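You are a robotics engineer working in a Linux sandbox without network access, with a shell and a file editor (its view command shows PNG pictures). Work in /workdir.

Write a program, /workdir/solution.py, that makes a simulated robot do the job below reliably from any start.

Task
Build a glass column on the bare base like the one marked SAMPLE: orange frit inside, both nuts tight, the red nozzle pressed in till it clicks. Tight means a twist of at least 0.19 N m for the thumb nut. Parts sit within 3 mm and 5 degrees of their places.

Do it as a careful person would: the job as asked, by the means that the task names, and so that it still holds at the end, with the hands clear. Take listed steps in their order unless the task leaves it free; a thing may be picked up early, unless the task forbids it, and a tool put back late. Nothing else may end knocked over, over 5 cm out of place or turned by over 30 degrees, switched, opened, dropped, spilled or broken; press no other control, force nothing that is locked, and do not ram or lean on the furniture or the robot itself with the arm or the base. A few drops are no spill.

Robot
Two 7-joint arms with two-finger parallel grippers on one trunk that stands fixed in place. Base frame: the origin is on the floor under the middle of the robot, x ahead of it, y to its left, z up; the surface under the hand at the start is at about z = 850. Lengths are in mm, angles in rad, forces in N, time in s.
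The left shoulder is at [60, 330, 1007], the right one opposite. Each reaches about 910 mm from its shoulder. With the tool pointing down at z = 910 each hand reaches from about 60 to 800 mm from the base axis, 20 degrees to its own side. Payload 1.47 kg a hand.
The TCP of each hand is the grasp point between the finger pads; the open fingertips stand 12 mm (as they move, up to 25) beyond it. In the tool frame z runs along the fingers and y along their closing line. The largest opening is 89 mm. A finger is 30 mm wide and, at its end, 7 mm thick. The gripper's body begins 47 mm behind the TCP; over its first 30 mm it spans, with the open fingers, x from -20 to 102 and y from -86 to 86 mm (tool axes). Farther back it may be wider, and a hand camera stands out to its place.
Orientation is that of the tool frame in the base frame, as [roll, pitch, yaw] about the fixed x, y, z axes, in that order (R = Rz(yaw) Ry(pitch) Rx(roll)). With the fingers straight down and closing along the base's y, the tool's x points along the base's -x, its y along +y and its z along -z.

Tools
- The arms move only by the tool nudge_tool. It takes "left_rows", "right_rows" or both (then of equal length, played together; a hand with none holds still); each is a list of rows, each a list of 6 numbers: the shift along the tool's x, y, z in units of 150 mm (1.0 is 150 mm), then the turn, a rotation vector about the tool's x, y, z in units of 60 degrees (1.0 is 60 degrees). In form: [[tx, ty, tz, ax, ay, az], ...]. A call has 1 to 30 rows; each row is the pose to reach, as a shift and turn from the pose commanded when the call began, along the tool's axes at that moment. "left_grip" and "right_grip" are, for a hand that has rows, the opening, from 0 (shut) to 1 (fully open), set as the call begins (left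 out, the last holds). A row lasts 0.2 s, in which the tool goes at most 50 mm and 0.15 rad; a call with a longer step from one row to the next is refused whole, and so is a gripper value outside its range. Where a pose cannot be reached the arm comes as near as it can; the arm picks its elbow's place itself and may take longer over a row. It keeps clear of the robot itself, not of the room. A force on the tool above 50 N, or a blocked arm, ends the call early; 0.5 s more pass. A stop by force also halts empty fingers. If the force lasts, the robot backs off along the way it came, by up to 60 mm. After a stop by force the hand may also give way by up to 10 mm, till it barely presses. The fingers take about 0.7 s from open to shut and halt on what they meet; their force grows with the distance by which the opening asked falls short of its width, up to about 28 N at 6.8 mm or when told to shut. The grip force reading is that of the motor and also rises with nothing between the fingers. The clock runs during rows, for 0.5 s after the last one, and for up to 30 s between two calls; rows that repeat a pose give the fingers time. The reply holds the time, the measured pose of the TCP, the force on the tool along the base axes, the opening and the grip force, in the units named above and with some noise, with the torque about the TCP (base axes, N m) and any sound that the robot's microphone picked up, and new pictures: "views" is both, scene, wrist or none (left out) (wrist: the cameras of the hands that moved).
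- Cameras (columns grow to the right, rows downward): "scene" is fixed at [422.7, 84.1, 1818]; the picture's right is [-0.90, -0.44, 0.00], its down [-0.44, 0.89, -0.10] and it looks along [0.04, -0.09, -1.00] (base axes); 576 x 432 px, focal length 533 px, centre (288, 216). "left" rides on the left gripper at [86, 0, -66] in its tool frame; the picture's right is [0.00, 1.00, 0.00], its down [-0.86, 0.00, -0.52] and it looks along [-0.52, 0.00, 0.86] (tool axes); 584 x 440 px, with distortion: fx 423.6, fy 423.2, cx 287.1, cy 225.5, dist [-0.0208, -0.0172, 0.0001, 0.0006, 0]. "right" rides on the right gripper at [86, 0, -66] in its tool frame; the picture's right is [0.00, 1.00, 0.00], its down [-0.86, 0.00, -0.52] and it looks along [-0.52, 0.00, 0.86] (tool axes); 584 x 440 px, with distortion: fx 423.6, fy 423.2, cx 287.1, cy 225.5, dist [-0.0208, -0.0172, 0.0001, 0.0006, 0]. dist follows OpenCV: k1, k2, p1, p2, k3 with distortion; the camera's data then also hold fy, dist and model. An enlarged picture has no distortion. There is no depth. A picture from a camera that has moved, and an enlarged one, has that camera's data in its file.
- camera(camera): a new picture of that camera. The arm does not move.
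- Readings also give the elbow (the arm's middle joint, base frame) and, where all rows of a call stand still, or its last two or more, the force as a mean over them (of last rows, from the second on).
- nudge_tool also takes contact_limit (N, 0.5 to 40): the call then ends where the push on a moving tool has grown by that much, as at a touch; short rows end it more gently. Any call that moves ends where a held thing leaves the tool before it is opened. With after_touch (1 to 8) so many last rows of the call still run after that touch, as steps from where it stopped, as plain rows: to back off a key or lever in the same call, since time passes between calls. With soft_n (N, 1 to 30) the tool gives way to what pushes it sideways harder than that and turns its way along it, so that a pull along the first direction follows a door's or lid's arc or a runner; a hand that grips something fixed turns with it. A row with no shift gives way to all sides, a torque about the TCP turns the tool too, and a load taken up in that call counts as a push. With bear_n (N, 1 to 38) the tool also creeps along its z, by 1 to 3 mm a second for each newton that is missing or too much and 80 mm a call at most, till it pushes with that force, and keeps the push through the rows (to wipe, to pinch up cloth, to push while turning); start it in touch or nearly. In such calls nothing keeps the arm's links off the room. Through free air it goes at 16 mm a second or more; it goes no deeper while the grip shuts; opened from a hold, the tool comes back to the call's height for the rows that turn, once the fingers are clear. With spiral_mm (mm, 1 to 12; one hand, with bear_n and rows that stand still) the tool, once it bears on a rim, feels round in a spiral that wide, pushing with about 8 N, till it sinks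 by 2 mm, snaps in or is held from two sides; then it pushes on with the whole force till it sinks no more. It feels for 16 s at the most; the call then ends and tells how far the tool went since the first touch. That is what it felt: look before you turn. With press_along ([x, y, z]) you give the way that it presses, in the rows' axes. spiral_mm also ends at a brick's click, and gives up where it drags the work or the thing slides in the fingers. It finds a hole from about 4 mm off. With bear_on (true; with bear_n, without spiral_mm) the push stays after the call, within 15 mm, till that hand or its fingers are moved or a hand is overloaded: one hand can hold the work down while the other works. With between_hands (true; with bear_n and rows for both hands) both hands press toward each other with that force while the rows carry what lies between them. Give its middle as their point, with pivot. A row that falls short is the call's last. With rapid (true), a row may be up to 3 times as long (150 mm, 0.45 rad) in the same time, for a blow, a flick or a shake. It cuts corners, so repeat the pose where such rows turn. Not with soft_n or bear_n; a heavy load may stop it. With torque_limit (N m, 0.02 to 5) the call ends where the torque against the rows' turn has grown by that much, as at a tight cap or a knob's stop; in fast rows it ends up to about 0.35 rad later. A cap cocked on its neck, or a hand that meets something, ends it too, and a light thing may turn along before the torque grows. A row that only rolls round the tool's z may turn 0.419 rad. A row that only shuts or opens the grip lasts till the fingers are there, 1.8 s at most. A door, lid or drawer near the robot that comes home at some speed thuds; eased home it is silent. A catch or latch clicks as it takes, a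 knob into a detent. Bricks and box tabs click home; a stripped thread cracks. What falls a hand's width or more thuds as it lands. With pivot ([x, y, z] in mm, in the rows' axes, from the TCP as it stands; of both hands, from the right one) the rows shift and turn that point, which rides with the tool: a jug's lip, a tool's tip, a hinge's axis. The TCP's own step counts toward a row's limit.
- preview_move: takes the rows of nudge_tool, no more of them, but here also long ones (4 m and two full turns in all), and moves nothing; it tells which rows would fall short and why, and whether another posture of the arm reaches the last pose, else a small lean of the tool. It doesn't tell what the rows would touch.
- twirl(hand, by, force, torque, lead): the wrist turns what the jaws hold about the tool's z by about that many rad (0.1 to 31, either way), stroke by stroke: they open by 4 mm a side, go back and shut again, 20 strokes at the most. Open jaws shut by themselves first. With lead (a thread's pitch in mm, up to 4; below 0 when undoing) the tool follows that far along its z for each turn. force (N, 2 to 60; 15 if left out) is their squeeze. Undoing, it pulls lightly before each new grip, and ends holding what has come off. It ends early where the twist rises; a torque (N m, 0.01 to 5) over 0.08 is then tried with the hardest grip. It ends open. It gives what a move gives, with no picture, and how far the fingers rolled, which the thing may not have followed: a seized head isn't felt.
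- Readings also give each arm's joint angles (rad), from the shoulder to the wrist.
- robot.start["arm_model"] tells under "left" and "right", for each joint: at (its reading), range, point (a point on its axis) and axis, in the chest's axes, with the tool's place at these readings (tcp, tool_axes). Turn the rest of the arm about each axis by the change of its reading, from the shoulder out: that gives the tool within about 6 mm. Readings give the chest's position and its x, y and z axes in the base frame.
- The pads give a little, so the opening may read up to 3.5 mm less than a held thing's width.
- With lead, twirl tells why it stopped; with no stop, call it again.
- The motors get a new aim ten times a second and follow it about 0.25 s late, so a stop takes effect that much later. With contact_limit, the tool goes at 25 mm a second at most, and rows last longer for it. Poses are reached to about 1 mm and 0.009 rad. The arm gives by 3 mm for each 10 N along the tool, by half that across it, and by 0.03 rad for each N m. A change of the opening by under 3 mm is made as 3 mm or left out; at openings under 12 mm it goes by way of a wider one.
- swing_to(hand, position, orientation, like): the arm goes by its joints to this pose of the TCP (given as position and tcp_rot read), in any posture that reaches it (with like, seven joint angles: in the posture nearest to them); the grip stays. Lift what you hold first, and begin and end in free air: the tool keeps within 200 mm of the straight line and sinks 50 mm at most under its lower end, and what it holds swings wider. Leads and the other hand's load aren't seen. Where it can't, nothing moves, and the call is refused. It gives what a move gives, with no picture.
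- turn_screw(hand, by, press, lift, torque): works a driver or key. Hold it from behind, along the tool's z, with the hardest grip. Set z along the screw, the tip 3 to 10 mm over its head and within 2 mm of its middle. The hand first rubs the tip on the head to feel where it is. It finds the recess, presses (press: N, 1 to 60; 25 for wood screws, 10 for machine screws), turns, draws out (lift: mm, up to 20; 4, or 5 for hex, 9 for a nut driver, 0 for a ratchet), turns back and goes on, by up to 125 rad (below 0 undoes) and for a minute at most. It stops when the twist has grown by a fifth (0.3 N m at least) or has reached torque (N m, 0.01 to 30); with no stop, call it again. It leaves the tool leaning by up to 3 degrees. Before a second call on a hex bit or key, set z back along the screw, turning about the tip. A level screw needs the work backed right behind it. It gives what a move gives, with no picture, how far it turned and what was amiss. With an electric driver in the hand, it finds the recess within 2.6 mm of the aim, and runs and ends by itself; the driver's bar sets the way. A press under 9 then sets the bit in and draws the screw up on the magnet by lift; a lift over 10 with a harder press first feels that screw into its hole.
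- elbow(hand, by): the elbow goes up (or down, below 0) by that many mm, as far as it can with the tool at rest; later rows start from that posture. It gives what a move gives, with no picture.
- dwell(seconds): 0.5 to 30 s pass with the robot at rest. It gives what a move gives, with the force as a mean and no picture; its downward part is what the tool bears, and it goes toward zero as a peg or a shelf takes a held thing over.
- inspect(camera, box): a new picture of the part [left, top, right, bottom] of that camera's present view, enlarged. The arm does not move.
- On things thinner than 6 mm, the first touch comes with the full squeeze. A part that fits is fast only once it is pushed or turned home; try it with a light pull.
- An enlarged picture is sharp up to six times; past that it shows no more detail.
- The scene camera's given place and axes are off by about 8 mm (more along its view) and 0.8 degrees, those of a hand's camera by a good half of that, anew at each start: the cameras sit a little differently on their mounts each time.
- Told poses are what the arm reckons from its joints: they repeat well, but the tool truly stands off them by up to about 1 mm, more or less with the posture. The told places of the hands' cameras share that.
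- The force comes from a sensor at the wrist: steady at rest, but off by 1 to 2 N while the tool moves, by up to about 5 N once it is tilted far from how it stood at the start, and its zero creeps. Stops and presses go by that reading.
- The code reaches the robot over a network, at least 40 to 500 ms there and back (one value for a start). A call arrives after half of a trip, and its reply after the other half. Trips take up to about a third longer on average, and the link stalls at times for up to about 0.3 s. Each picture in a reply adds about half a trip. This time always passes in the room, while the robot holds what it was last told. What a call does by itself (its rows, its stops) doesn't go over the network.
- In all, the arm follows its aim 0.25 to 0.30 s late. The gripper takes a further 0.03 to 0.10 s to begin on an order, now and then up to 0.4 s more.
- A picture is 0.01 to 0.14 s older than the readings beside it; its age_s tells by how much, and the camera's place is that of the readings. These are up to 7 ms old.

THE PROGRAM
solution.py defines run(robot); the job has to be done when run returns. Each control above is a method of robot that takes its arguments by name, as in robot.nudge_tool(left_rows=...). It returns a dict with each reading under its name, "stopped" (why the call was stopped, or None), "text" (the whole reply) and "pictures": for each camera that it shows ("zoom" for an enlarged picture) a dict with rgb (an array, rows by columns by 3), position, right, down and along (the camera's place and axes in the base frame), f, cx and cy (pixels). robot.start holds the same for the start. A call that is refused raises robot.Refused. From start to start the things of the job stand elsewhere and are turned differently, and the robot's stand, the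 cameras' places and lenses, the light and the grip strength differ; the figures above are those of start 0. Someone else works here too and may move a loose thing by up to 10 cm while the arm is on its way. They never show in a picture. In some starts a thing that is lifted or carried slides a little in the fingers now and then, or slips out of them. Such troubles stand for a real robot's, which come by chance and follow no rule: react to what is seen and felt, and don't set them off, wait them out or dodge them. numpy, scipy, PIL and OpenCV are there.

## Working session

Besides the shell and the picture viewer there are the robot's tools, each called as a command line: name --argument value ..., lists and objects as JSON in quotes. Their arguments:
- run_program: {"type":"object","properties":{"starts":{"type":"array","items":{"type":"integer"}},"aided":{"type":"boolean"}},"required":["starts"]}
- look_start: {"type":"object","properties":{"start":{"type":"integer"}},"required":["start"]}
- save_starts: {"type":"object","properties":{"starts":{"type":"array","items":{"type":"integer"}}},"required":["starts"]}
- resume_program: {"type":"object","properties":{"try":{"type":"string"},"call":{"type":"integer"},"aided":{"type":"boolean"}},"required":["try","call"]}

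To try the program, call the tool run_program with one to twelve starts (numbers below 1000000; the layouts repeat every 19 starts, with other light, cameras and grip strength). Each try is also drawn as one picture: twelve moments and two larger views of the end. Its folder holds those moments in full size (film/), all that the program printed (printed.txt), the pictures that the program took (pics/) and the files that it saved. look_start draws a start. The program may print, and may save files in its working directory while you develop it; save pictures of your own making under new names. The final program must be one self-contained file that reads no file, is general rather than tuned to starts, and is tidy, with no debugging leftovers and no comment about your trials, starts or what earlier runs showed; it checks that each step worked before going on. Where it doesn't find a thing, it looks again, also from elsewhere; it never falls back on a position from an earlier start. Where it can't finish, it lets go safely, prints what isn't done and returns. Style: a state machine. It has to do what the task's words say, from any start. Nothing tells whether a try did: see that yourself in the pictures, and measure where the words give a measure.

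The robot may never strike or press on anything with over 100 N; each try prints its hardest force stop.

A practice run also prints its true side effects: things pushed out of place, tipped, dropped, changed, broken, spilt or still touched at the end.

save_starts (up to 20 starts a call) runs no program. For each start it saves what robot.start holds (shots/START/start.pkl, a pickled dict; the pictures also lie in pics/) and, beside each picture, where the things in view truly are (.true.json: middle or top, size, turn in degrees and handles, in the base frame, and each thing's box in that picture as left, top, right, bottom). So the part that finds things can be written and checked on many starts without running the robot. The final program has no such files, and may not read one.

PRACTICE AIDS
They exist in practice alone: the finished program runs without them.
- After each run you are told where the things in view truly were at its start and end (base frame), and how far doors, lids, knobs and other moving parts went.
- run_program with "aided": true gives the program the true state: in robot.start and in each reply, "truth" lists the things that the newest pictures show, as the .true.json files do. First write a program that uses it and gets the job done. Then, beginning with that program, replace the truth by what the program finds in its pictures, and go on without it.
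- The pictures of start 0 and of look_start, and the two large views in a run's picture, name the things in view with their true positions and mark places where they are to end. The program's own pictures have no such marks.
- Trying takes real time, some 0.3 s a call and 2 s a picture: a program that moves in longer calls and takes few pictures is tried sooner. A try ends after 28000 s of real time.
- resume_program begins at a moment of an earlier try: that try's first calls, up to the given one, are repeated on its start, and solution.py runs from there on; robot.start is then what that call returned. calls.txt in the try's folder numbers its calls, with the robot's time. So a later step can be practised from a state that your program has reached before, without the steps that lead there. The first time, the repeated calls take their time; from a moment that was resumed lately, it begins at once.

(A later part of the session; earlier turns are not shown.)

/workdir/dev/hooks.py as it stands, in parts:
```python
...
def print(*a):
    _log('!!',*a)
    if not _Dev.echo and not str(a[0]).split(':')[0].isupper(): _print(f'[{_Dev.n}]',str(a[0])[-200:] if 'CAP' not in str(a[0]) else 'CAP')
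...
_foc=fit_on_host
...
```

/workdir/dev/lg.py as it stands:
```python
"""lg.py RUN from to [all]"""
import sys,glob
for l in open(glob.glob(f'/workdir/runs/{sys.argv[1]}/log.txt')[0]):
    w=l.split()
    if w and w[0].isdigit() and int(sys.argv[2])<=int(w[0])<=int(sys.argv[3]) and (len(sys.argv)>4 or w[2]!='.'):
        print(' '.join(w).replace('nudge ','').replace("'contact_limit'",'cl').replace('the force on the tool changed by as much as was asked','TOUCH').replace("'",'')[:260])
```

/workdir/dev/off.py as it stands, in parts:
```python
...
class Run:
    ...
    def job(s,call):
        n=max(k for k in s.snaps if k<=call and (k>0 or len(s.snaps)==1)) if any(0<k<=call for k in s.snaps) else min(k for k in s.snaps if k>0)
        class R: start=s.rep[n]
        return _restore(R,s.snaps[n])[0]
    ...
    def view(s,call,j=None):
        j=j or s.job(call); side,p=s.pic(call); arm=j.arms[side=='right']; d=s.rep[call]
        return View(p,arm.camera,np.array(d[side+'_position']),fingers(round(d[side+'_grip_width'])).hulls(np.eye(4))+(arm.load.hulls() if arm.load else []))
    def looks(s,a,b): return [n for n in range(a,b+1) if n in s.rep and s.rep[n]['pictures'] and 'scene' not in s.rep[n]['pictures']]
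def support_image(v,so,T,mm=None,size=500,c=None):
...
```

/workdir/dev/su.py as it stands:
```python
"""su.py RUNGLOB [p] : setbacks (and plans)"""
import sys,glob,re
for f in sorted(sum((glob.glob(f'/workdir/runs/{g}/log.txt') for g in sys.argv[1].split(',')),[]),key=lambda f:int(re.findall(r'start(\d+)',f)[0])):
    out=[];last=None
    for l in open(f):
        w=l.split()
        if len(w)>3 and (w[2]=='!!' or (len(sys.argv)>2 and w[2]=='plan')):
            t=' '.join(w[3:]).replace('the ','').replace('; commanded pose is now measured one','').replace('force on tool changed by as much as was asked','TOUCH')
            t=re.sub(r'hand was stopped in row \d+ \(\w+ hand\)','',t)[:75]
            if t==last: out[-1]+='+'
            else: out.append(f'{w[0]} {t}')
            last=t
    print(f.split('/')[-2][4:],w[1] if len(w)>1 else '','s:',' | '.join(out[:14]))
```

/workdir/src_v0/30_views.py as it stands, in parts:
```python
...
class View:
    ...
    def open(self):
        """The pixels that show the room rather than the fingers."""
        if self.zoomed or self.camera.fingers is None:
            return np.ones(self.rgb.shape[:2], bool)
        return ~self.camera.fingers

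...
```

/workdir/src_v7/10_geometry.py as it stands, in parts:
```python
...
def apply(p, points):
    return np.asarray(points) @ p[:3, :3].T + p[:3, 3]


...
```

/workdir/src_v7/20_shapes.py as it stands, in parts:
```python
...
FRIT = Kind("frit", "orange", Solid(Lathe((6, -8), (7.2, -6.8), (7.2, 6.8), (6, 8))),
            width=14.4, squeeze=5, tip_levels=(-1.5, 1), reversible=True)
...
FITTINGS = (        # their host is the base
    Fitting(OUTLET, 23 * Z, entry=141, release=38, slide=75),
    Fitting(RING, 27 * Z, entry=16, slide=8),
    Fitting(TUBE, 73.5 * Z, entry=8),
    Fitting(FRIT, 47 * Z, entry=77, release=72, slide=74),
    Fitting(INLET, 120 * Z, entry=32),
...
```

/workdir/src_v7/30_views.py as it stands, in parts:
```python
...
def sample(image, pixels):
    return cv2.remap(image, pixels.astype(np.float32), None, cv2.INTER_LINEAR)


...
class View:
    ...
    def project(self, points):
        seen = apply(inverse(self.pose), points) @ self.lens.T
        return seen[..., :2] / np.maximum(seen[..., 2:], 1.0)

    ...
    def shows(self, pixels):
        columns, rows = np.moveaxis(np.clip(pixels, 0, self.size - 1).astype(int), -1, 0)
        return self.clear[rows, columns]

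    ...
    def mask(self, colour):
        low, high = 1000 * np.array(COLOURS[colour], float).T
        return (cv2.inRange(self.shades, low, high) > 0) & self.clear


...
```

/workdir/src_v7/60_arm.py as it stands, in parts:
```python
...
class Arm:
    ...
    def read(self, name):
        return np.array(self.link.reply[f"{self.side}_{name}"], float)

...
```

run_program --starts '[106,108,109,110,111,112,113,114,116,122,124,126]'

```text
start 106: the program ran to its end; ended at 1385 s after 619 calls; force stops 0; side effects: none; picture: runs/043_start106/film.png
truly, at the start (base frame, mm): column base middle [358.0, -142.0, 927.0], turned 80.0 degrees; outlet block middle [378.0, -326.0, 866.0], turned -128.0 degrees; seal ring middle [309.0, -36.0, 854.0], turned 100.0 degrees; column tube middle [514.0, -86.0, 892.0], turned -101.0 degrees; frit middle [320.0, 257.0, 858.0], turned 36.0 degrees; inlet block middle [548.0, 174.0, 866.0], turned -5.0 degrees; thumb nut middle [527.0, 38.0, 858.0], turned -121.0 degrees; thumb nut middle [395.0, -16.0, 858.0], turned -148.0 degrees; inlet nozzle middle [350.0, -8.0, 865.0], turned 47.0 degrees; column parts board middle [450.0, 165.0, 858.0], turned -90.0 degrees; lab cleaner bottle trigger middle [643.0, -295.0, 1030.0], turned to -0.0 degrees (shut 0.0, open 20.0); tube cap middle [650.0, 350.0, 964.0], turned 175.0 degrees; sample tube middle [650.0, 350.0, 910.0], turned 175.0 degrees; beaker middle [680.0, 130.0, 886.0], turned -90.0 degrees; beaker middle [660.0, 30.0, 898.0], turned -90.0 degrees; tube cap middle [650.0, 434.0, 964.0], turned 175.0 degrees
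truly, at the end (base frame, mm): column base middle [353.0, -135.0, 927.0], turned 78.0 degrees; outlet block middle [354.0, -135.0, 880.0], turned -102.0 degrees; seal ring middle [354.0, -135.0, 884.0], turned 23.0 degrees; column tube middle [354.0, -135.0, 930.0], turned -99.0 degrees; frit middle [354.0, -136.0, 904.0], turned -11.0 degrees; inlet block middle [353.0, -134.0, 977.0], turned -102.0 degrees; thumb nut middle [361.0, -102.0, 996.0], turned -147.0 degrees; thumb nut middle [346.0, -168.0, 997.0], turned -141.0 degrees; inlet nozzle middle [353.0, -134.0, 996.0], turned 82.0 degrees
truly, parts that move: lab cleaner bottle trigger turns from 0 (shut) to 20 (open) degrees: -0 at the start, -0 to -0 on the way, -0 at the end; dial turns from 0 (shut) to 355 (open) degrees: 0 at the start, 0 to 0 on the way, 0 at the end; balance switch turns from 0 (shut) to 24 (open) degrees: -0 at the start, -0 to -0 on the way, -0 at the end; base cupboard door turns from 0 (shut) to 105 (open) degrees: 0 at the start, 0 to 0 on the way, 0 at the end; tare key slides from 0 (shut) to 3 (open) mm: -0 at the start, -0 to -0 on the way, -0 at the end; tip drawer slides from 0 (shut) to 380 (open) mm: 0 at the start, 0 to 0 on the way, 0 at the end; heater switch turns from 0 (shut) to 24 (open) degrees: -0 at the start, -0 to -0 on the way, -0 at the end; heater dial turns from 0 (shut) to 140 (open) degrees: 0 at the start, 0 to 0 on the way, 0 at the end
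[619] The column is built.
real 2302 cpu 103

start 108: the program ran to its end; ended at 1783 s after 759 calls; force stops 0; side effects: none; picture: runs/043_start108/film.png
truly, at the start (base frame, mm): column base middle [604.0, -224.0, 927.0], turned -60.0 degrees; outlet block middle [499.0, -72.0, 866.0], turned -53.0 degrees; seal ring middle [475.0, 79.0, 854.0], turned 35.0 degrees; column tube middle [586.0, -8.0, 892.0], turned -30.0 degrees; frit middle [620.0, 211.0, 857.0], turned -16.0 degrees; inlet block middle [645.0, -79.0, 862.0], turned 86.0 degrees; thumb nut middle [502.0, 132.0, 858.0], turned -5.0 degrees; thumb nut middle [438.0, -181.0, 858.0], turned 136.0 degrees; inlet nozzle middle [712.0, -51.0, 865.0], turned 87.0 degrees; column parts board middle [600.0, 115.0, 858.0], turned -90.0 degrees; sample tube middle [800.0, 300.0, 910.0], turned 175.0 degrees
truly, at the end (base frame, mm): column base middle [604.0, -224.0, 927.0], turned -60.0 degrees; outlet block middle [604.0, -224.0, 880.0], turned -60.0 degrees; seal ring middle [604.0, -225.0, 884.0], turned 16.0 degrees; column tube middle [604.0, -225.0, 930.0], turned -75.0 degrees; frit middle [603.0, -225.0, 904.0], turned -119.0 degrees; inlet block middle [702.0, -127.0, 862.0], turned 86.0 degrees; thumb nut middle [502.0, 132.0, 858.0], turned -5.0 degrees; thumb nut middle [438.0, -181.0, 858.0], turned 136.0 degrees; inlet nozzle middle [712.0, -51.0, 865.0], turned 87.0 degrees
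truly, parts that move: lab cleaner bottle trigger turns from 0 (shut) to 20 (open) degrees: -0 at the start, -0 to -0 on the way, -0 at the end; dial turns from 0 (shut) to 355 (open) degrees: 0 at the start, 0 to 0 on the way, 0 at the end; balance switch turns from 0 (shut) to 24 (open) degrees: -0 at the start, -0 to -0 on the way, -0 at the end
[759] Not done: frit not fitted, inlet block not fitted, thumb nut not fitted, thumb nut not fitted, nozzle not fitted, nuts not tight.
real 3409 cpu 1364

start 109: the program ran to its end; ended at 2207 s after 926 calls; force stops 0; side effects: none; picture: runs/043_start109/film.png
truly, at the start (base frame, mm): column base middle [516.0, -198.0, 927.0], turned -21.0 degrees; outlet block middle [640.0, -309.0, 866.0], turned -59.0 degrees; seal ring middle [605.0, 46.0, 870.0], turned 164.0 degrees; column tube middle [456.0, 130.0, 892.0], turned 1.0 degrees; frit middle [598.0, -30.0, 874.0], turned -166.0 degrees; inlet block middle [680.0, -129.0, 862.0], turned 75.0 degrees; thumb nut middle [718.0, 78.0, 858.0], turned 21.0 degrees; thumb nut middle [442.0, 7.0, 858.0], turned 110.0 degrees; inlet nozzle middle [664.0, -217.0, 865.0], turned 71.0 degrees; column parts board middle [630.0, 46.0, 858.0], turned -77.0 degrees
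truly, at the end (base frame, mm): column base middle [517.0, -198.0, 927.0], turned -22.0 degrees; outlet block middle [517.0, -198.0, 880.0], turned 158.0 degrees; seal ring middle [518.0, -198.0, 884.0], turned -178.0 degrees; frit middle [518.0, -199.0, 904.0], turned -136.0 degrees; inlet block middle [517.0, -198.0, 977.0], turned -22.0 degrees; thumb nut middle [549.0, -211.0, 997.0], turned 144.0 degrees; thumb nut middle [486.0, -185.0, 997.0], turned 178.0 degrees; inlet nozzle middle [517.0, -198.0, 996.0], turned 43.0 degrees
truly, parts that move: dial turns from 0 (shut) to 355 (open) degrees: 0 at the start, 0 to 0 on the way, 0 at the end; balance switch turns from 0 (shut) to 24 (open) degrees: -0 at the start, -0 to -0 on the way, -0 at the end; heater dial turns from 0 (shut) to 140 (open) degrees: 0 at the start, 0 to 0 on the way, 0 at the end; lab cleaner bottle trigger turns from 0 (shut) to 20 (open) degrees: -0 at the start, -0 to -0 on the way, -0 at the end; tare key slides from 0 (shut) to 3 (open) mm: -0 at the start, -0 to -0 on the way, -0 at the end; base cupboard door turns from 0 (shut) to 105 (open) degrees: 0 at the start, 0 to 0 on the way, 0 at the end; tip drawer slides from 0 (shut) to 380 (open) mm: 0 at the start, 0 to 0 on the way, 0 at the end
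[926] The column is built.
real 3214 cpu 261

start 110: the program ran to its end; ended at 1546 s after 675 calls; force stops 0; side effects: none; picture: runs/043_start110/film.png
truly, at the start (base frame, mm): column base middle [610.0, -126.0, 927.0], turned -92.0 degrees; outlet block middle [469.0, -289.0, 866.0], turned 113.0 degrees; seal ring middle [607.0, 198.0, 870.0], turned -21.0 degrees; column tube middle [529.0, -2.0, 892.0], turned 139.0 degrees; frit middle [588.0, 46.0, 858.0], turned 87.0 degrees; inlet block middle [494.0, 320.0, 862.0], turned -100.0 degrees; thumb nut middle [712.0, -45.0, 858.0], turned -69.0 degrees; thumb nut middle [527.0, -67.0, 858.0], turned -105.0 degrees; inlet nozzle middle [502.0, -143.0, 865.0], turned 74.0 degrees; column parts board middle [544.0, 172.0, 858.0], turned -90.0 degrees
truly, at the end (base frame, mm): column base middle [611.0, -125.0, 927.0], turned -93.0 degrees; outlet block middle [611.0, -125.0, 880.0], turned -92.0 degrees; seal ring middle [611.0, -125.0, 884.0], turned 91.0 degrees; column tube middle [612.0, -125.0, 930.0], turned 139.0 degrees; frit middle [612.0, -125.0, 904.0], turned 64.0 degrees; inlet block middle [611.0, -125.0, 977.0], turned -93.0 degrees; thumb nut middle [612.0, -91.0, 997.0], turned 48.0 degrees; thumb nut middle [609.0, -159.0, 997.0], turned -131.0 degrees; inlet nozzle middle [611.0, -125.0, 996.0], turned 107.0 degrees
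truly, parts that move: dial turns from 0 (shut) to 355 (open) degrees: 0 at the start, 0 to 0 on the way, 0 at the end; lab cleaner bottle trigger turns from 0 (shut) to 20 (open) degrees: -0 at the start, -0 to -0 on the way, -0 at the end; balance switch turns from 0 (shut) to 24 (open) degrees: -0 at the start, -0 to -0 on the way, -0 at the end; heater dial turns from 0 (shut) to 140 (open) degrees: 0 at the start, 0 to 0 on the way, 0 at the end; heater switch turns from 0 (shut) to 24 (open) degrees: -0 at the start, -0 to -0 on the way, -0 at the end; vortex speed dial turns from 0 (shut) to 120 (open) degrees: 0 at the start, 0 to 0 on the way, 0 at the end
[675] The column is built.
real 2447 cpu 124

start 111: the program ran to its end; ended at 1567 s after 602 calls; force stops 0; side effects: none; picture: runs/043_start111/film.png
truly, at the start (base frame, mm): column base middle [440.0, -151.0, 927.0], turned -89.0 degrees; outlet block middle [520.0, -287.0, 866.0], turned 53.0 degrees; seal ring middle [497.0, 186.0, 863.0], turned -105.0 degrees; column tube middle [432.0, 146.0, 892.0], turned -112.0 degrees; frit middle [509.0, 119.0, 874.0], turned 60.0 degrees; inlet block middle [599.0, -169.0, 862.0], turned 32.0 degrees; thumb nut middle [442.0, 52.0, 858.0], turned -112.0 degrees; thumb nut middle [598.0, -78.0, 858.0], turned 127.0 degrees; inlet nozzle middle [489.0, -33.0, 865.0], turned 8.0 degrees; column parts board middle [578.0, 126.0, 858.0], turned -95.0 degrees
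truly, at the end (base frame, mm): column base middle [440.0, -151.0, 927.0], turned -89.0 degrees; outlet block middle [439.0, -151.0, 880.0], turned 91.0 degrees; seal ring middle [439.0, -151.0, 884.0], turned 10.0 degrees; column tube middle [440.0, -151.0, 930.0], turned -125.0 degrees; frit middle [439.0, -152.0, 904.0], turned 66.0 degrees; inlet block middle [440.0, -151.0, 977.0], turned 92.0 degrees; thumb nut middle [441.0, -185.0, 997.0], turned 3.0 degrees; thumb nut middle [439.0, -117.0, 997.0], turned -120.0 degrees; inlet nozzle middle [440.0, -151.0, 996.0], turned 60.0 degrees
truly, parts that move: dial turns from 0 (shut) to 355 (open) degrees: 0 at the start, 0 to 0 on the way, 0 at the end; lab cleaner bottle trigger turns from 0 (shut) to 20 (open) degrees: -0 at the start, -0 to -0 on the way, -0 at the end; heater switch turns from 0 (shut) to 24 (open) degrees: -0 at the start, -0 to -0 on the way, -0 at the end; vortex speed dial turns from 0 (shut) to 120 (open) degrees: 0 at the start, 0 to 0 on the way, 0 at the end
[602] The column is built.
real 2511 cpu 120

start 112: the program ran to its end; ended at 1358 s after 632 calls; force stops 0; side effects: none; picture: runs/043_start112/film.png
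truly, at the start (base frame, mm): column base middle [567.0, -110.0, 927.0], turned 109.0 degrees; outlet block middle [552.0, -250.0, 866.0], turned 173.0 degrees; seal ring middle [698.0, -34.0, 854.0], turned 18.0 degrees; column tube middle [532.0, 204.0, 892.0], turned -122.0 degrees; frit middle [466.0, 199.0, 858.0], turned 142.0 degrees; inlet block middle [717.0, 64.0, 865.0], turned 164.0 degrees; thumb nut middle [618.0, 205.0, 874.0], turned -35.0 degrees; thumb nut middle [637.0, 16.0, 858.0], turned -95.0 degrees; inlet nozzle middle [552.0, 35.0, 865.0], turned -138.0 degrees; column parts board middle [658.0, 152.0, 858.0], turned -84.0 degrees
truly, at the end (base frame, mm): column base middle [566.0, -110.0, 927.0], turned 108.0 degrees; outlet block middle [566.0, -110.0, 880.0], turned -73.0 degrees; seal ring middle [566.0, -111.0, 884.0], turned 53.0 degrees; column tube middle [566.0, -111.0, 930.0], turned -74.0 degrees; frit middle [567.0, -111.0, 904.0], turned 154.0 degrees; inlet block middle [566.0, -111.0, 977.0], turned 108.0 degrees; thumb nut middle [577.0, -143.0, 997.0], turned 42.0 degrees; thumb nut middle [556.0, -78.0, 997.0], turned 58.0 degrees; inlet nozzle middle [566.0, -111.0, 996.0], turned -77.0 degrees
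truly, parts that move: lab cleaner bottle trigger turns from 0 (shut) to 20 (open) degrees: -0 at the start, -0 to -0 on the way, -0 at the end; dial turns from 0 (shut) to 355 (open) degrees: 0 at the start, 0 to 0 on the way, 0 at the end; tip drawer slides from 0 (shut) to 380 (open) mm: 0 at the start, 0 to 0 on the way, 0 at the end
[632] The column is built.
real 2252 cpu 108

start 113: the program ran to its end; ended at 1272 s after 543 calls; force stops 0; side effects: none; picture: runs/043_start113/film.png
truly, at the start (base frame, mm): column base middle [393.0, -440.0, 927.0], turned 169.0 degrees; outlet block middle [496.0, -285.0, 866.0], turned 162.0 degrees; seal ring middle [452.0, -212.0, 854.0], turned -93.0 degrees; column tube middle [348.0, -177.0, 892.0], turned 5.0 degrees; frit middle [600.0, -77.0, 858.0], turned 177.0 degrees; inlet block middle [595.0, -167.0, 862.0], turned 110.0 degrees; thumb nut middle [383.0, 31.0, 861.0], turned 52.0 degrees; thumb nut middle [336.0, -225.0, 858.0], turned -93.0 degrees; inlet nozzle middle [524.0, -185.0, 865.0], turned -82.0 degrees; column parts board middle [474.0, 24.0, 858.0], turned -95.0 degrees; lab cleaner bottle trigger middle [693.0, -445.0, 1030.0], turned to -0.0 degrees (shut 0.0, open 20.0); tube cap middle [700.0, 200.0, 964.0], turned 175.0 degrees; lab cleaner bottle middle [720.0, -460.0, 962.0], turned -30.0 degrees; beaker middle [710.0, -120.0, 898.0], turned -90.0 degrees; beaker middle [730.0, -20.0, 886.0], turned -90.0 degrees; sample tube middle [700.0, 200.0, 910.0], turned 175.0 degrees
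truly, at the end (base frame, mm): column base middle [391.0, -436.0, 927.0], turned 165.0 degrees; outlet block middle [390.0, -436.0, 880.0], turned 165.0 degrees; seal ring middle [391.0, -436.0, 884.0], turned -108.0 degrees; column tube middle [391.0, -436.0, 930.0], turned -46.0 degrees; frit middle [390.0, -436.0, 904.0], turned 126.0 degrees; inlet block middle [391.0, -436.0, 977.0], turned 164.0 degrees; thumb nut middle [424.0, -445.0, 997.0], turned -38.0 degrees; thumb nut middle [358.0, -427.0, 997.0], turned 6.0 degrees; inlet nozzle middle [391.0, -436.0, 996.0], turned -112.0 degrees
truly, parts that move: lab cleaner bottle trigger turns from 0 (shut) to 20 (open) degrees: -0 at the start, -0 to -0 on the way, -0 at the end; dial turns from 0 (shut) to 355 (open) degrees: 0 at the start, 0 to 0 on the way, 0 at the end; heater dial turns from 0 (shut) to 140 (open) degrees: 0 at the start, 0 to 0 on the way, 0 at the end; balance switch turns from 0 (shut) to 24 (open) degrees: -0 at the start, -0 to -0 on the way, -0 at the end; heater switch turns from 0 (shut) to 24 (open) degrees: -0 at the start, -0 to -0 on the way, -0 at the end; base cupboard door turns from 0 (shut) to 105 (open) degrees: 0 at the start, 0 to 0 on the way, 0 at the end
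[543] The column is built.
real 2001 cpu 91

start 114: the program ran to its end; ended at 1341 s after 605 calls; force stops 0; side effects: none; picture: runs/043_start114/film.png
truly, at the start (base frame, mm): column base middle [553.0, -140.0, 927.0], turned -179.0 degrees; outlet block middle [494.0, -267.0, 866.0], turned 6.0 degrees; seal ring middle [633.0, -16.0, 854.0], turned -37.0 degrees; column tube middle [513.0, 29.0, 892.0], turned -72.0 degrees; frit middle [439.0, 257.0, 858.0], turned -7.0 degrees; inlet block middle [519.0, -42.0, 862.0], turned 13.0 degrees; thumb nut middle [491.0, 287.0, 862.0], turned 25.0 degrees; thumb nut middle [660.0, 175.0, 874.0], turned 158.0 degrees; inlet nozzle middle [658.0, -84.0, 865.0], turned 164.0 degrees; column parts board middle [594.0, 188.0, 858.0], turned -109.0 degrees
truly, at the end (base frame, mm): column base middle [554.0, -140.0, 927.0], turned -180.0 degrees; outlet block middle [555.0, -140.0, 880.0], turned -180.0 degrees; seal ring middle [555.0, -140.0, 884.0], turned 106.0 degrees; column tube middle [555.0, -140.0, 930.0], turned -71.0 degrees; frit middle [555.0, -140.0, 904.0], turned -59.0 degrees; inlet block middle [554.0, -140.0, 977.0], turned 0.0 degrees; thumb nut middle [520.0, -140.0, 997.0], turned -137.0 degrees; thumb nut middle [588.0, -140.0, 997.0], turned -133.0 degrees; inlet nozzle middle [554.0, -140.0, 996.0], turned 92.0 degrees
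truly, parts that move: dial turns from 0 (shut) to 355 (open) degrees: 0 at the start, 0 to 0 on the way, 0 at the end; heater dial turns from 0 (shut) to 140 (open) degrees: 0 at the start, 0 to 0 on the way, 0 at the end; lab cleaner bottle trigger turns from 0 (shut) to 20 (open) degrees: -0 at the start, -0 to -0 on the way, -0 at the end; tip drawer slides from 0 (shut) to 380 (open) mm: 0 at the start, 0 to 0 on the way, 0 at the end
[605] The column is built.
real 2231 cpu 108

start 116: the program ran to its end; ended at 1302 s after 614 calls; force stops 0; side effects: none; picture: runs/043_start116/film.png
truly, at the start (base frame, mm): column base middle [561.0, -381.0, 927.0], turned 137.0 degrees; outlet block middle [695.0, -286.0, 866.0], turned -151.0 degrees; seal ring middle [594.0, 47.0, 870.0], turned -164.0 degrees; column tube middle [762.0, -169.0, 892.0], turned 120.0 degrees; frit middle [660.0, -184.0, 858.0], turned -39.0 degrees; inlet block middle [585.0, -189.0, 862.0], turned -23.0 degrees; thumb nut middle [804.0, 88.0, 862.0], turned 79.0 degrees; thumb nut middle [559.0, -75.0, 858.0], turned -35.0 degrees; inlet nozzle middle [530.0, 57.0, 865.0], turned 57.0 degrees; column parts board middle [667.0, 73.0, 858.0], turned -107.0 degrees
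truly, at the end (base frame, mm): column base middle [559.0, -382.0, 927.0], turned 135.0 degrees; outlet block middle [560.0, -382.0, 880.0], turned -45.0 degrees; seal ring middle [559.0, -382.0, 884.0], turned -53.0 degrees; column tube middle [560.0, -382.0, 930.0], turned 77.0 degrees; inlet block middle [560.0, -382.0, 977.0], turned -45.0 degrees; thumb nut middle [583.0, -406.0, 997.0], turned -28.0 degrees; thumb nut middle [535.0, -358.0, 997.0], turned 67.0 degrees; inlet nozzle middle [559.0, -382.0, 996.0], turned -37.0 degrees
truly, parts that move: dial turns from 0 (shut) to 355 (open) degrees: 0 at the start, 0 to 0 on the way, 0 at the end; lab cleaner bottle trigger turns from 0 (shut) to 20 (open) degrees: -0 at the start, -0 to -0 on the way, -0 at the end
[614] The column is built.
real 2124 cpu 100

start 122: the program ran to its end; ended at 1413 s after 619 calls; force stops 0; side effects: none; picture: runs/043_start122/film.png
truly, at the start (base frame, mm): column base middle [422.0, -222.0, 927.0], turned 97.0 degrees; outlet block middle [508.0, -265.0, 866.0], turned -88.0 degrees; seal ring middle [395.0, 129.0, 854.0], turned -13.0 degrees; column tube middle [547.0, -92.0, 892.0], turned 145.0 degrees; frit middle [536.0, 106.0, 858.0], turned 38.0 degrees; inlet block middle [503.0, 81.0, 870.0], turned -75.0 degrees; thumb nut middle [558.0, -221.0, 858.0], turned 65.0 degrees; thumb nut middle [314.0, -73.0, 858.0], turned -81.0 degrees; inlet nozzle middle [400.0, -135.0, 865.0], turned -28.0 degrees; column parts board middle [463.0, 38.0, 858.0], turned -75.0 degrees; tube cap middle [650.0, 200.0, 964.0], turned 175.0 degrees; tube cap middle [650.0, 242.0, 964.0], turned 175.0 degrees; sample tube middle [650.0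, 200.0, 910.0], turned 175.0 degrees; dial middle [680.0, -230.0, 898.0], turned to 0.0 degrees (shut 0.0, open 355.0); sample tube middle [650.0, 242.0, 910.0], turned 175.0 degrees; sponge middle [650.0, -340.0, 866.0]
truly, at the end (base frame, mm): column base middle [421.0, -224.0, 927.0], turned 95.0 degrees; outlet block middle [421.0, -224.0, 880.0], turned -85.0 degrees; seal ring middle [421.0, -224.0, 884.0], turned -92.0 degrees; column tube middle [421.0, -223.0, 930.0], turned 92.0 degrees; frit middle [422.0, -224.0, 904.0], turned -72.0 degrees; inlet block middle [421.0, -224.0, 977.0], turned -85.0 degrees; thumb nut middle [424.0, -258.0, 997.0], turned 81.0 degrees; thumb nut middle [418.0, -190.0, 997.0], turned 20.0 degrees; inlet nozzle middle [421.0, -223.0, 996.0], turned -74.0 degrees
truly, parts that move: dial turns from 0 (shut) to 355 (open) degrees: 0 at the start, 0 to 0 on the way, 0 at the end; lab cleaner bottle trigger turns from 0 (shut) to 20 (open) degrees: -0 at the start, -0 to -0 on the way, -0 at the end; balance switch turns from 0 (shut) to 24 (open) degrees: -0 at the start, -0 to -0 on the way, -0 at the end
[619] The column is built.
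real 2202 cpu 122

start 124: the program ran to its end; ended at 1337 s after 633 calls; force stops 0; side effects: none; picture: runs/043_start124/film.png
truly, at the start (base frame, mm): column base middle [506.0, -75.0, 927.0], turned 42.0 degrees; outlet block middle [448.0, -387.0, 866.0], turned 51.0 degrees; seal ring middle [467.0, 140.0, 870.0], turned 47.0 degrees; column tube middle [393.0, -28.0, 892.0], turned -95.0 degrees; frit middle [405.0, 54.0, 858.0], turned 103.0 degrees; inlet block middle [517.0, 218.0, 863.0], turned -175.0 degrees; thumb nut middle [381.0, -82.0, 858.0], turned 145.0 degrees; thumb nut middle [465.0, -223.0, 858.0], turned 80.0 degrees; inlet nozzle middle [608.0, 86.0, 865.0], turned 60.0 degrees; column parts board middle [500.0, 115.0, 858.0], turned -90.0 degrees; tube cap middle [700.0, 300.0, 964.0], turned 175.0 degrees; tube cap middle [700.0, 342.0, 964.0], turned 175.0 degrees; tube cap middle [700.0, 384.0, 964.0], turned 175.0 degrees; sample tube middle [700.0, 300.0, 910.0], turned 175.0 degrees; sample tube middle [700.0, 342.0, 910.0], turned 175.0 degrees; hand pipette middle [690.0, 500.0, 985.0], turned -90.0 degrees
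truly, at the end (base frame, mm): column base middle [507.0, -75.0, 927.0], turned 42.0 degrees; outlet block middle [507.0, -75.0, 880.0], turned -138.0 degrees; seal ring middle [507.0, -74.0, 884.0], turned 165.0 degrees; column tube middle [507.0, -75.0, 930.0], turned -112.0 degrees; frit middle [508.0, -74.0, 904.0], turned 41.0 degrees; inlet block middle [507.0, -75.0, 977.0], turned -138.0 degrees; thumb nut middle [532.0, -52.0, 997.0], turned -113.0 degrees; thumb nut middle [482.0, -97.0, 997.0], turned -122.0 degrees; inlet nozzle middle [507.0, -75.0, 996.0], turned -170.0 degrees
truly, parts that move: dial turns from 0 (shut) to 355 (open) degrees: 0 at the start, 0 to 0 on the way, 0 at the end; lab cleaner bottle trigger turns from 0 (shut) to 20 (open) degrees: -0 at the start, -0 to -0 on the way, -0 at the end; heater dial turns from 0 (shut) to 140 (open) degrees: 0 at the start, 0 to 0 on the way, 0 at the end; vortex speed dial turns from 0 (shut) to 120 (open) degrees: 0 at the start, 0 to 0 on the way, 0 at the end; balance switch turns from 0 (shut) to 24 (open) degrees: -0 at the start, -0 to -0 on the way, -0 at the end; heater switch turns from 0 (shut) to 24 (open) degrees: -0 at the start, -0 to -0 on the way, -0 at the end
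[633] The column is built.
real 2169 cpu 104

start 126: the program ran to its end; ended at 1360 s after 604 calls; force stops 0; side effects: none; picture: runs/043_start126/film.png
truly, at the start (base frame, mm): column base middle [437.0, -176.0, 927.0], turned -72.0 degrees; outlet block middle [432.0, -310.0, 866.0], turned 21.0 degrees; seal ring middle [495.0, -30.0, 854.0], turned 93.0 degrees; column tube middle [351.0, -205.0, 892.0], turned -85.0 degrees; frit middle [594.0, -19.0, 858.0], turned 29.0 degrees; inlet block middle [379.0, 146.0, 862.0], turned -127.0 degrees; thumb nut middle [349.0, -18.0, 858.0], turned -179.0 degrees; thumb nut middle [385.0, 63.0, 858.0], turned -19.0 degrees; inlet nozzle middle [641.0, 79.0, 857.0], turned -103.0 degrees; column parts board middle [532.0, 120.0, 858.0], turned -103.0 degrees; lab cleaner bottle trigger middle [693.0, -345.0, 1030.0], turned to -0.0 degrees (shut 0.0, open 20.0); tube cap middle [700.0, 300.0, 964.0], turned 175.0 degrees
truly, at the end (base frame, mm): column base middle [436.0, -176.0, 927.0], turned -73.0 degrees; outlet block middle [436.0, -176.0, 880.0], turned 107.0 degrees; seal ring middle [436.0, -176.0, 884.0], turned 165.0 degrees; column tube middle [436.0, -176.0, 930.0], turned -83.0 degrees; frit middle [435.0, -175.0, 904.0], turned 12.0 degrees; inlet block middle [436.0, -175.0, 977.0], turned -72.0 degrees; thumb nut middle [446.0, -208.0, 997.0], turned -77.0 degrees; thumb nut middle [426.0, -143.0, 997.0], turned 56.0 degrees; inlet nozzle middle [436.0, -175.0, 996.0], turned -47.0 degrees
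truly, parts that move: lab cleaner bottle trigger turns from 0 (shut) to 20 (open) degrees: -0 at the start, -0 to -0 on the way, -0 at the end; dial turns from 0 (shut) to 355 (open) degrees: 0 at the start, 0 to 0 on the way, 0 at the end; heater dial turns from 0 (shut) to 140 (open) degrees: 0 at the start, 0 to 0 on the way, 0 at the end; vortex speed dial turns from 0 (shut) to 120 (open) degrees: 0 at the start, 0 to 0 on the way, 0 at the end; tip drawer slides from 0 (shut) to 380 (open) mm: 0 at the start, 0 to 0 on the way, 0 at the end
[604] The column is built.
real 2213 cpu 117
```

```bash
cd /workdir; python3 dev/su.py '043_*' | cut -c1-600; python3 dev/lg.py 043_start108 160 330 | grep -v -e 'PLAN' -e RECOVER | cut -c1-130 | head -60
```

```text
start106 1385 s: 253 PICK: thumb nut is not where it was | 619 The column is built.
start108 1783 s: 256 CHECK: frit does not sit in its place | 299 PLAN: there is no safe way to move frit++++++++++ | 759 Not done: frit not fitted, inlet block not fitted, thumb nut not fitted, th
start109 2207 s: 62 PICK: right : held thing left tool | 119 INSERT: right : held thing left tool | 120 RECOVER: outlet block is not in fingers | 196 SET_DOWN: outlet block is not in fingers | 252 PICK: outlet block lies otherwise than it seemed+ | 291 PICK: outlet block is not where it was | 378 CHECK: seal ring does not sit in its place | 381 PICK: seal ring is not where it was | 509 INSERT: right : TOUCH; commanded pose now lies on row's line, as far along  | 926 The column is built.
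start110 1546 s: 191 PICK: frit is not where it was | 321 INSERT: inlet block does not go onto its seat | 675 The column is built.
start111 1566 s: 187 PICK: frit is not where it was | 602 The column is built.
start112 1358 s: 329 PICK: thumb nut is not where it was | 632 The column is built.
start113 1272 s: 543 The column is built.
start114 1341 s: 605 The column is built.
start116 1302 s: 614 The column is built.
start122 1413 s: 71 INSERT: seal ring is not in fingers | 619 The column is built.
start124 1337 s: 89 CHECK: seal ring does not sit in its place | 633 The column is built.
start126 1360 s: 177 PICK: frit is not where it was | 604 The column is built.
163 346 part glass tube [586.5 -8.6 891.8] tilt 0.0 s 0.41 raw 0.41
171 362 hand glass tube [ 0.2 0.1 41. ] moved [-0. 0.1 0.7] pitch -0.3 s 0.53
171 362 plan right glass tube direct pitch 0 [ 0.2 0.1 41. ]
171 362 INSERT 2
178 375 hand glass tube [ 0.3 -0. 40.9] moved [ 0. -0.1 -0.1] pitch 0.1 s 0.52
178 375 base 2 base [ 603.8 -225.4 855.9] tilt 0.0 s 0.60 yaw -60.4
182 387 hand glass tube [ 0.3 0.1 41. ] moved [0. 0.1 0. ] pitch 0.1 s 0.50
182 387 base 3 base [ 603.7 -225.2 855.8] tilt 0.0 s 0.60 yaw -60.6
191 404 CHECK 2
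196 411 base 2 base [ 603.7 -225.7 856. ] tilt 0.0 s 0.46 yaw -60.3
196 411 check glass tube [ 603.7 -225.9 929.4] tilt 0.0 s 0.43 off [ 0.2 -0.1 -0.2]
196 411 plan left frit direct pitch 90 [-13.5 0. 20. ]
196 411 PICK 3
202 428 part frit [620.4 211.8 856.5] tilt 90.0 s 0.58 raw 0.58
206 438 part frit [620.6 211.6 856.5] tilt 90.0 s 0.70 raw 0.70
214 452 hand frit [-13.3 0.1 19.4] moved [-0. 0.1 -0.5] pitch 0.2 s 0.55
214 452 plan left frit direct pitch 90 [-13.3 0.1 19.4]
214 452 INSERT 3
221 467 hand frit [-13.3 0. 19.5] moved [-0. -0.1 0. ] pitch -0.2 s 0.60
221 467 base 2 base [ 605.5 -224.6 856.6] tilt 0.0 s 0.42 yaw -60.0
234 495 hand frit [-13.3 0. 19.5] moved [ 0.1 -0. 0. ] pitch 0.7 s 0.62
234 495 base 3 base [ 605.5 -224.6 856.5] tilt 0.0 s 0.42 yaw -59.9
239 506 CHECK 3
249 524 base 2 base [ 606.2 -224.2 856.4] tilt 0.0 s 0.45 yaw -60.3
249 524 check frit [ 605.5 -224.1 903.6] tilt 0.0 s 0.34 off [-0.4 -0.5 0.1]
256 537 base 2 base [ 605.5 -225. 856.7] tilt 0.0 s 0.38 yaw -59.9
256 537 check frit [ 604.6 -225.2 904.2] tilt 0.0 s 0.35 off [-0.3 -0.9 0.5]
256 537 !! CHECK: the frit does not sit in its place
256 537 SEARCH 3
299 616 base 6 base [ 603.9 -225.6 856.2] tilt 0.0 s 0.47 yaw -60.3
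299 616 stock level 849.3 edge 390 | base [ 603.9 -225.6 856.2] tilt 0.0 s 0.47 | base [ 649.2 -372.1 855.1] tilt 0.0 s 0.59 | par
299 616 SEARCH 3
```

```bash
cd /workdir; cat > dev/sc.py <<'E'
import glob,re,sys,collections,numpy as np
D=collections.defaultdict(list)
for f in sorted(sum((glob.glob(f'/workdir/runs/{g}/log.txt') for g in sys.argv[1].split(',')),[])):
    for l in open(f):
        m=re.match(r'\s*(\d+)\s+\d+\s+(check|part|hand|base \d) (.*?) \[.* s ([\d.]+)',l)
        if m: D[m.group(2)[:5],m.group(3)].append((float(m.group(4)),f.split('/')[-2][9:]+'@'+m.group(1)))
for k,v in sorted(D.items()):
    v=sorted(x for x in v if x[0]>0); print(k,len(v),'med',v[len(v)//2][0],' '.join(f'{a}({b})' for a,b in v[:6]))
E
python3 dev/sc.py '040*,043*'; cat dev/off.py
```

```text
('base ', 'base') 719 med 0.48 0.27(103@197) 0.29(114@602) 0.3(124@631) 0.32(113@542) 0.32(114@139) 0.33(102@135)
('check', 'frit') 25 med 0.52 0.34(108@249) 0.35(108@256) 0.42(124@267) 0.45(126@256) 0.46(113@200) 0.46(114@220)
('check', 'glass tube') 24 med 0.46 0.37(97@182) 0.38(114@180) 0.39(113@163) 0.39(126@169) 0.41(116@172) 0.42(109@537)
('check', 'inlet block') 23 med 0.62 0.5(124@312) 0.56(114@258) 0.57(97@263) 0.58(111@310) 0.58(113@242) 0.59(110@352)
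('check', 'nozzle') 22 med 0.72 0.64(114@602) 0.67(126@601) 0.68(103@714) 0.68(107@571) 0.69(102@591) 0.69(124@631)
('check', 'outlet block') 24 med 0.59 0.51(97@141) 0.54(126@125) 0.55(106@123) 0.55(107@124) 0.55(108@152) 0.55(113@122)
('check', 'seal ring') 56 med 0.63 0.2(109@374) 0.42(109@378) 0.54(97@145) 0.54(97@84) 0.55(113@126) 0.56(114@143)
('check', 'thumb nut') 89 med 0.68 0.15(98@308) 0.58(113@304) 0.59(114@386) 0.59(124@370) 0.6(113@360) 0.6(96@353)
('hand', 'frit') 72 med 0.61 0.52(122@260) 0.53(103@272) 0.53(97@201) 0.54(97@194) 0.55(108@214) 0.55(111@259)
('hand', 'glass tube') 76 med 0.49 0.17(99@160) 0.31(97@158) 0.34(116@148) 0.35(109@508) 0.35(109@520) 0.35(114@163)
('hand', 'inlet block') 74 med 0.75 0.65(124@293) 0.66(124@289) 0.67(112@228) 0.68(112@237) 0.68(124@280) 0.69(100@219)
('hand', 'nozzle') 66 med 0.54 0.41(124@598) 0.43(124@602) 0.44(114@575) 0.45(111@577) 0.45(113@514) 0.45(114@571)
('hand', 'outlet block') 79 med 0.63 0.11(109@120) 0.19(103@110) 0.37(109@190) 0.41(109@278) 0.46(109@272) 0.53(113@97)
('hand', 'seal ring') 80 med 0.53 0.13(122@71) 0.35(122@64) 0.39(114@73) 0.39(126@72) 0.4(114@77) 0.4(126@68)
('hand', 'thumb nut') 173 med 0.59 0.12(105@298) 0.12(105@312) 0.14(103@345) 0.36(113@328) 0.39(113@324) 0.43(103@462)
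('part', 'frit') 51 med 0.71 0.49(122@242) 0.54(122@238) 0.58(108@202) 0.58(124@227) 0.59(100@173) 0.59(114@184)
('part', 'glass tube') 50 med 0.38 0.24(113@129) 0.26(105@157) 0.26(126@133) 0.26(97@150) 0.26(99@147) 0.27(104@157)
('part', 'inlet block') 48 med 0.68 0.49(112@223) 0.56(112@219) 0.56(97@221) 0.57(124@271) 0.57(124@275) 0.58(113@208)
('part', 'nozzle') 44 med 0.73 0.55(126@548) 0.59(122@580) 0.6(107@520) 0.63(112@587) 0.63(116@565) 0.63(96@557)
('part', 'outlet block') 138 med 0.61 0.47(124@120) 0.48(109@252) 0.49(97@84) 0.5(124@89) 0.51(108@95) 0.52(113@66)
('part', 'seal ring') 54 med 0.84 0.66(111@56) 0.69(110@61) 0.69(124@92) 0.71(111@52) 0.73(124@97) 0.76(104@61)
('part', 'thumb nut') 113 med 0.76 0.51(116@254) 0.54(113@251) 0.59(109@680) 0.61(116@257) 0.61(116@282) 0.62(97@274)
"""Offline access to a recorded run."""
exec(open('/workdir/dev/common.py').read())
exec(open('/workdir/dev/hooks.py').read()); print=_print
_S0=pickle.load(open('/workdir/shots/0/start.pkl','rb'))
class Run:
    def __init__(s,name):
        s.dir=glob.glob(f'/workdir/runs/{name}')[0]; r,s.snaps=pickle.load(open(s.dir+'/rec.pkl','rb')); s.rep={n:d for n,_,_,d in r}; s.calls={n:(a,k) for n,a,k,_ in r}
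        F=sorted(glob.glob(s.dir+'/pics/*.png'),key=lambda f:int(f.split('/')[-1].split('_')[0])); N=[n for n,a,_,d in r if d['pictures'] and a!='start']; s.files=dict(zip(N[::-1],F[::-1]))
    def job(s,call):
        n=max(k for k in s.snaps if k<=call and (k>0 or len(s.snaps)==1)) if any(0<k<=call for k in s.snaps) else min(k for k in s.snaps if k>0)
        class R: start=s.rep[n]
        return _restore(R,s.snaps[n])[0]
    def pic(s,call):
        side,p=next(iter(s.rep[call]['pictures'].items())); return side,dict(p,rgb=np.array(Image.open(s.files[call]).convert('RGB')))
    def view(s,call,j=None):
        j=j or s.job(call); side,p=s.pic(call); arm=j.arms[side=='right']; d=s.rep[call]
        return View(p,arm.camera,np.array(d[side+'_position']),fingers(round(d[side+'_grip_width'])).hulls(np.eye(4))+(arm.load.hulls() if arm.load else []))
    def looks(s,a,b): return [n for n in range(a,b+1) if n in s.rep and s.rep[n]['pictures'] and 'scene' not in s.rep[n]['pictures']]
def support_image(v,so,T,mm=None,size=500,c=None):
    c=T[:3,3] if c is None else c; mm=mm or so.radius*1.25
    r=mm/v.pixel_mm(c); uv=v.project(c); k=size/2/r
    M=np.array([[k,0,size/2-k*uv[0]],[0,k,size*.38-k*uv[1]]])
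    im=cv2.warpAffine(v.rgb,M,(size,int(size*.76)),flags=cv2.INTER_CUBIC)
    P,D=visible_edges(so,T,v); w=match_edges(v,P,D,T,.6).weights*len(P); px=v.project(apply(T,P))
    for p,a,sh in zip(px@M[:,:2].T+M[:,2],w,v.shows(px)):
        if abs(p).max()<5000 and sh: cv2.circle(im,tuple(int(round(x*16)) for x in p),16,(0,255,0) if a>.4 else (255,0,255),-1,cv2.LINE_AA,4)
    return im
```

```bash
cd /workdir; cat > /tmp/t.py <<'E'
exec(open('/workdir/dev/off.py').read())
import re
def share(kind,place,views):
    points = apply(place, 0.6 * kind.solid.skin)
    pixels = [view.project(points) for view in views]
    seen = np.concatenate([sample(np.float32(view.mask(kind.colour)), at[None])[0, view.shows(at)] for view, at in zip(views, pixels)])
    return seen.sum()/max(len(seen),1)
ims=[]
for d in sorted(glob.glob('/workdir/runs/04[03]_*')):
    R=Run(d.split('/')[-1]); out=[]
    for l in open(d+'/log.txt'):
        m=re.match(r'\s*(\d+)\s+\d+\s+check (frit|glass tube) .* s ([\d.]+)',l)
        if m:
            n=int(m.group(1)); j=R.job(n); V=[R.view(c,j) for c in R.looks(n-6,n)[-2:]]
            t=_foc(FITTINGS[3],j.bench.base.pose,V)
            out.append(f'{m.group(2)[:4]} {t.score:.2f} {share(FRIT,t.pose,V):.2f}')
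            if '108' in d and m.group(2)=='frit': ims+=[support_image(v,FRIT.solid,t.pose,mm=35,size=330) for v in V]
    print(d[-6:],*out,sep=' | ')
Image.fromarray(np.hstack(ims)).save('/workdir/v/a.png')
E
python3 /tmp/t.py
```

```text
art100 | glas 0.24 0.00 | frit 0.57 0.00
art101 | glas 0.34 0.00 | frit 0.55 0.00
art102 | glas 0.33 0.00 | frit 0.47 0.00
art103 | glas 0.30 0.00 | frit 0.52 0.00
art104 | glas 0.34 0.00 | frit 0.57 0.00
art105 | glas 0.18 0.00 | frit 0.49 0.00
art107 | glas 0.26 0.00 | frit 0.53 0.00
tart95 | glas 0.28 0.00 | frit 0.54 0.00
tart96 | glas 0.29 0.00 | frit 0.47 0.00
tart97 | glas 0.22 0.00 | frit 0.53 0.00
tart98 | glas 0.31 0.00 | frit 0.52 0.00
tart99 | glas 0.31 0.00 | frit 0.57 0.00
art106 | glas 0.30 0.00 | frit 0.57 0.00
art108 | glas 0.34 0.00 | frit 0.34 0.00 | frit 0.35 0.00
art109 | glas 0.34 0.00 | frit 0.47 0.00
art110 | glas 0.34 0.00 | frit 0.53 0.00
art111 | glas 0.29 0.00 | frit 0.52 0.00
art112 | glas 0.27 0.00 | frit 0.56 0.00
art113 | glas 0.19 0.00 | frit 0.46 0.00
art114 | glas 0.24 0.00 | frit 0.46 0.00
art116 | glas 0.32 0.00 | frit 0.54 0.00
art122 | glas 0.30 0.00 | frit 0.54 0.00
art124 | glas 0.31 0.00 | frit 0.42 0.00
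art126 | glas 0.27 0.00 | frit 0.45 0.00
```

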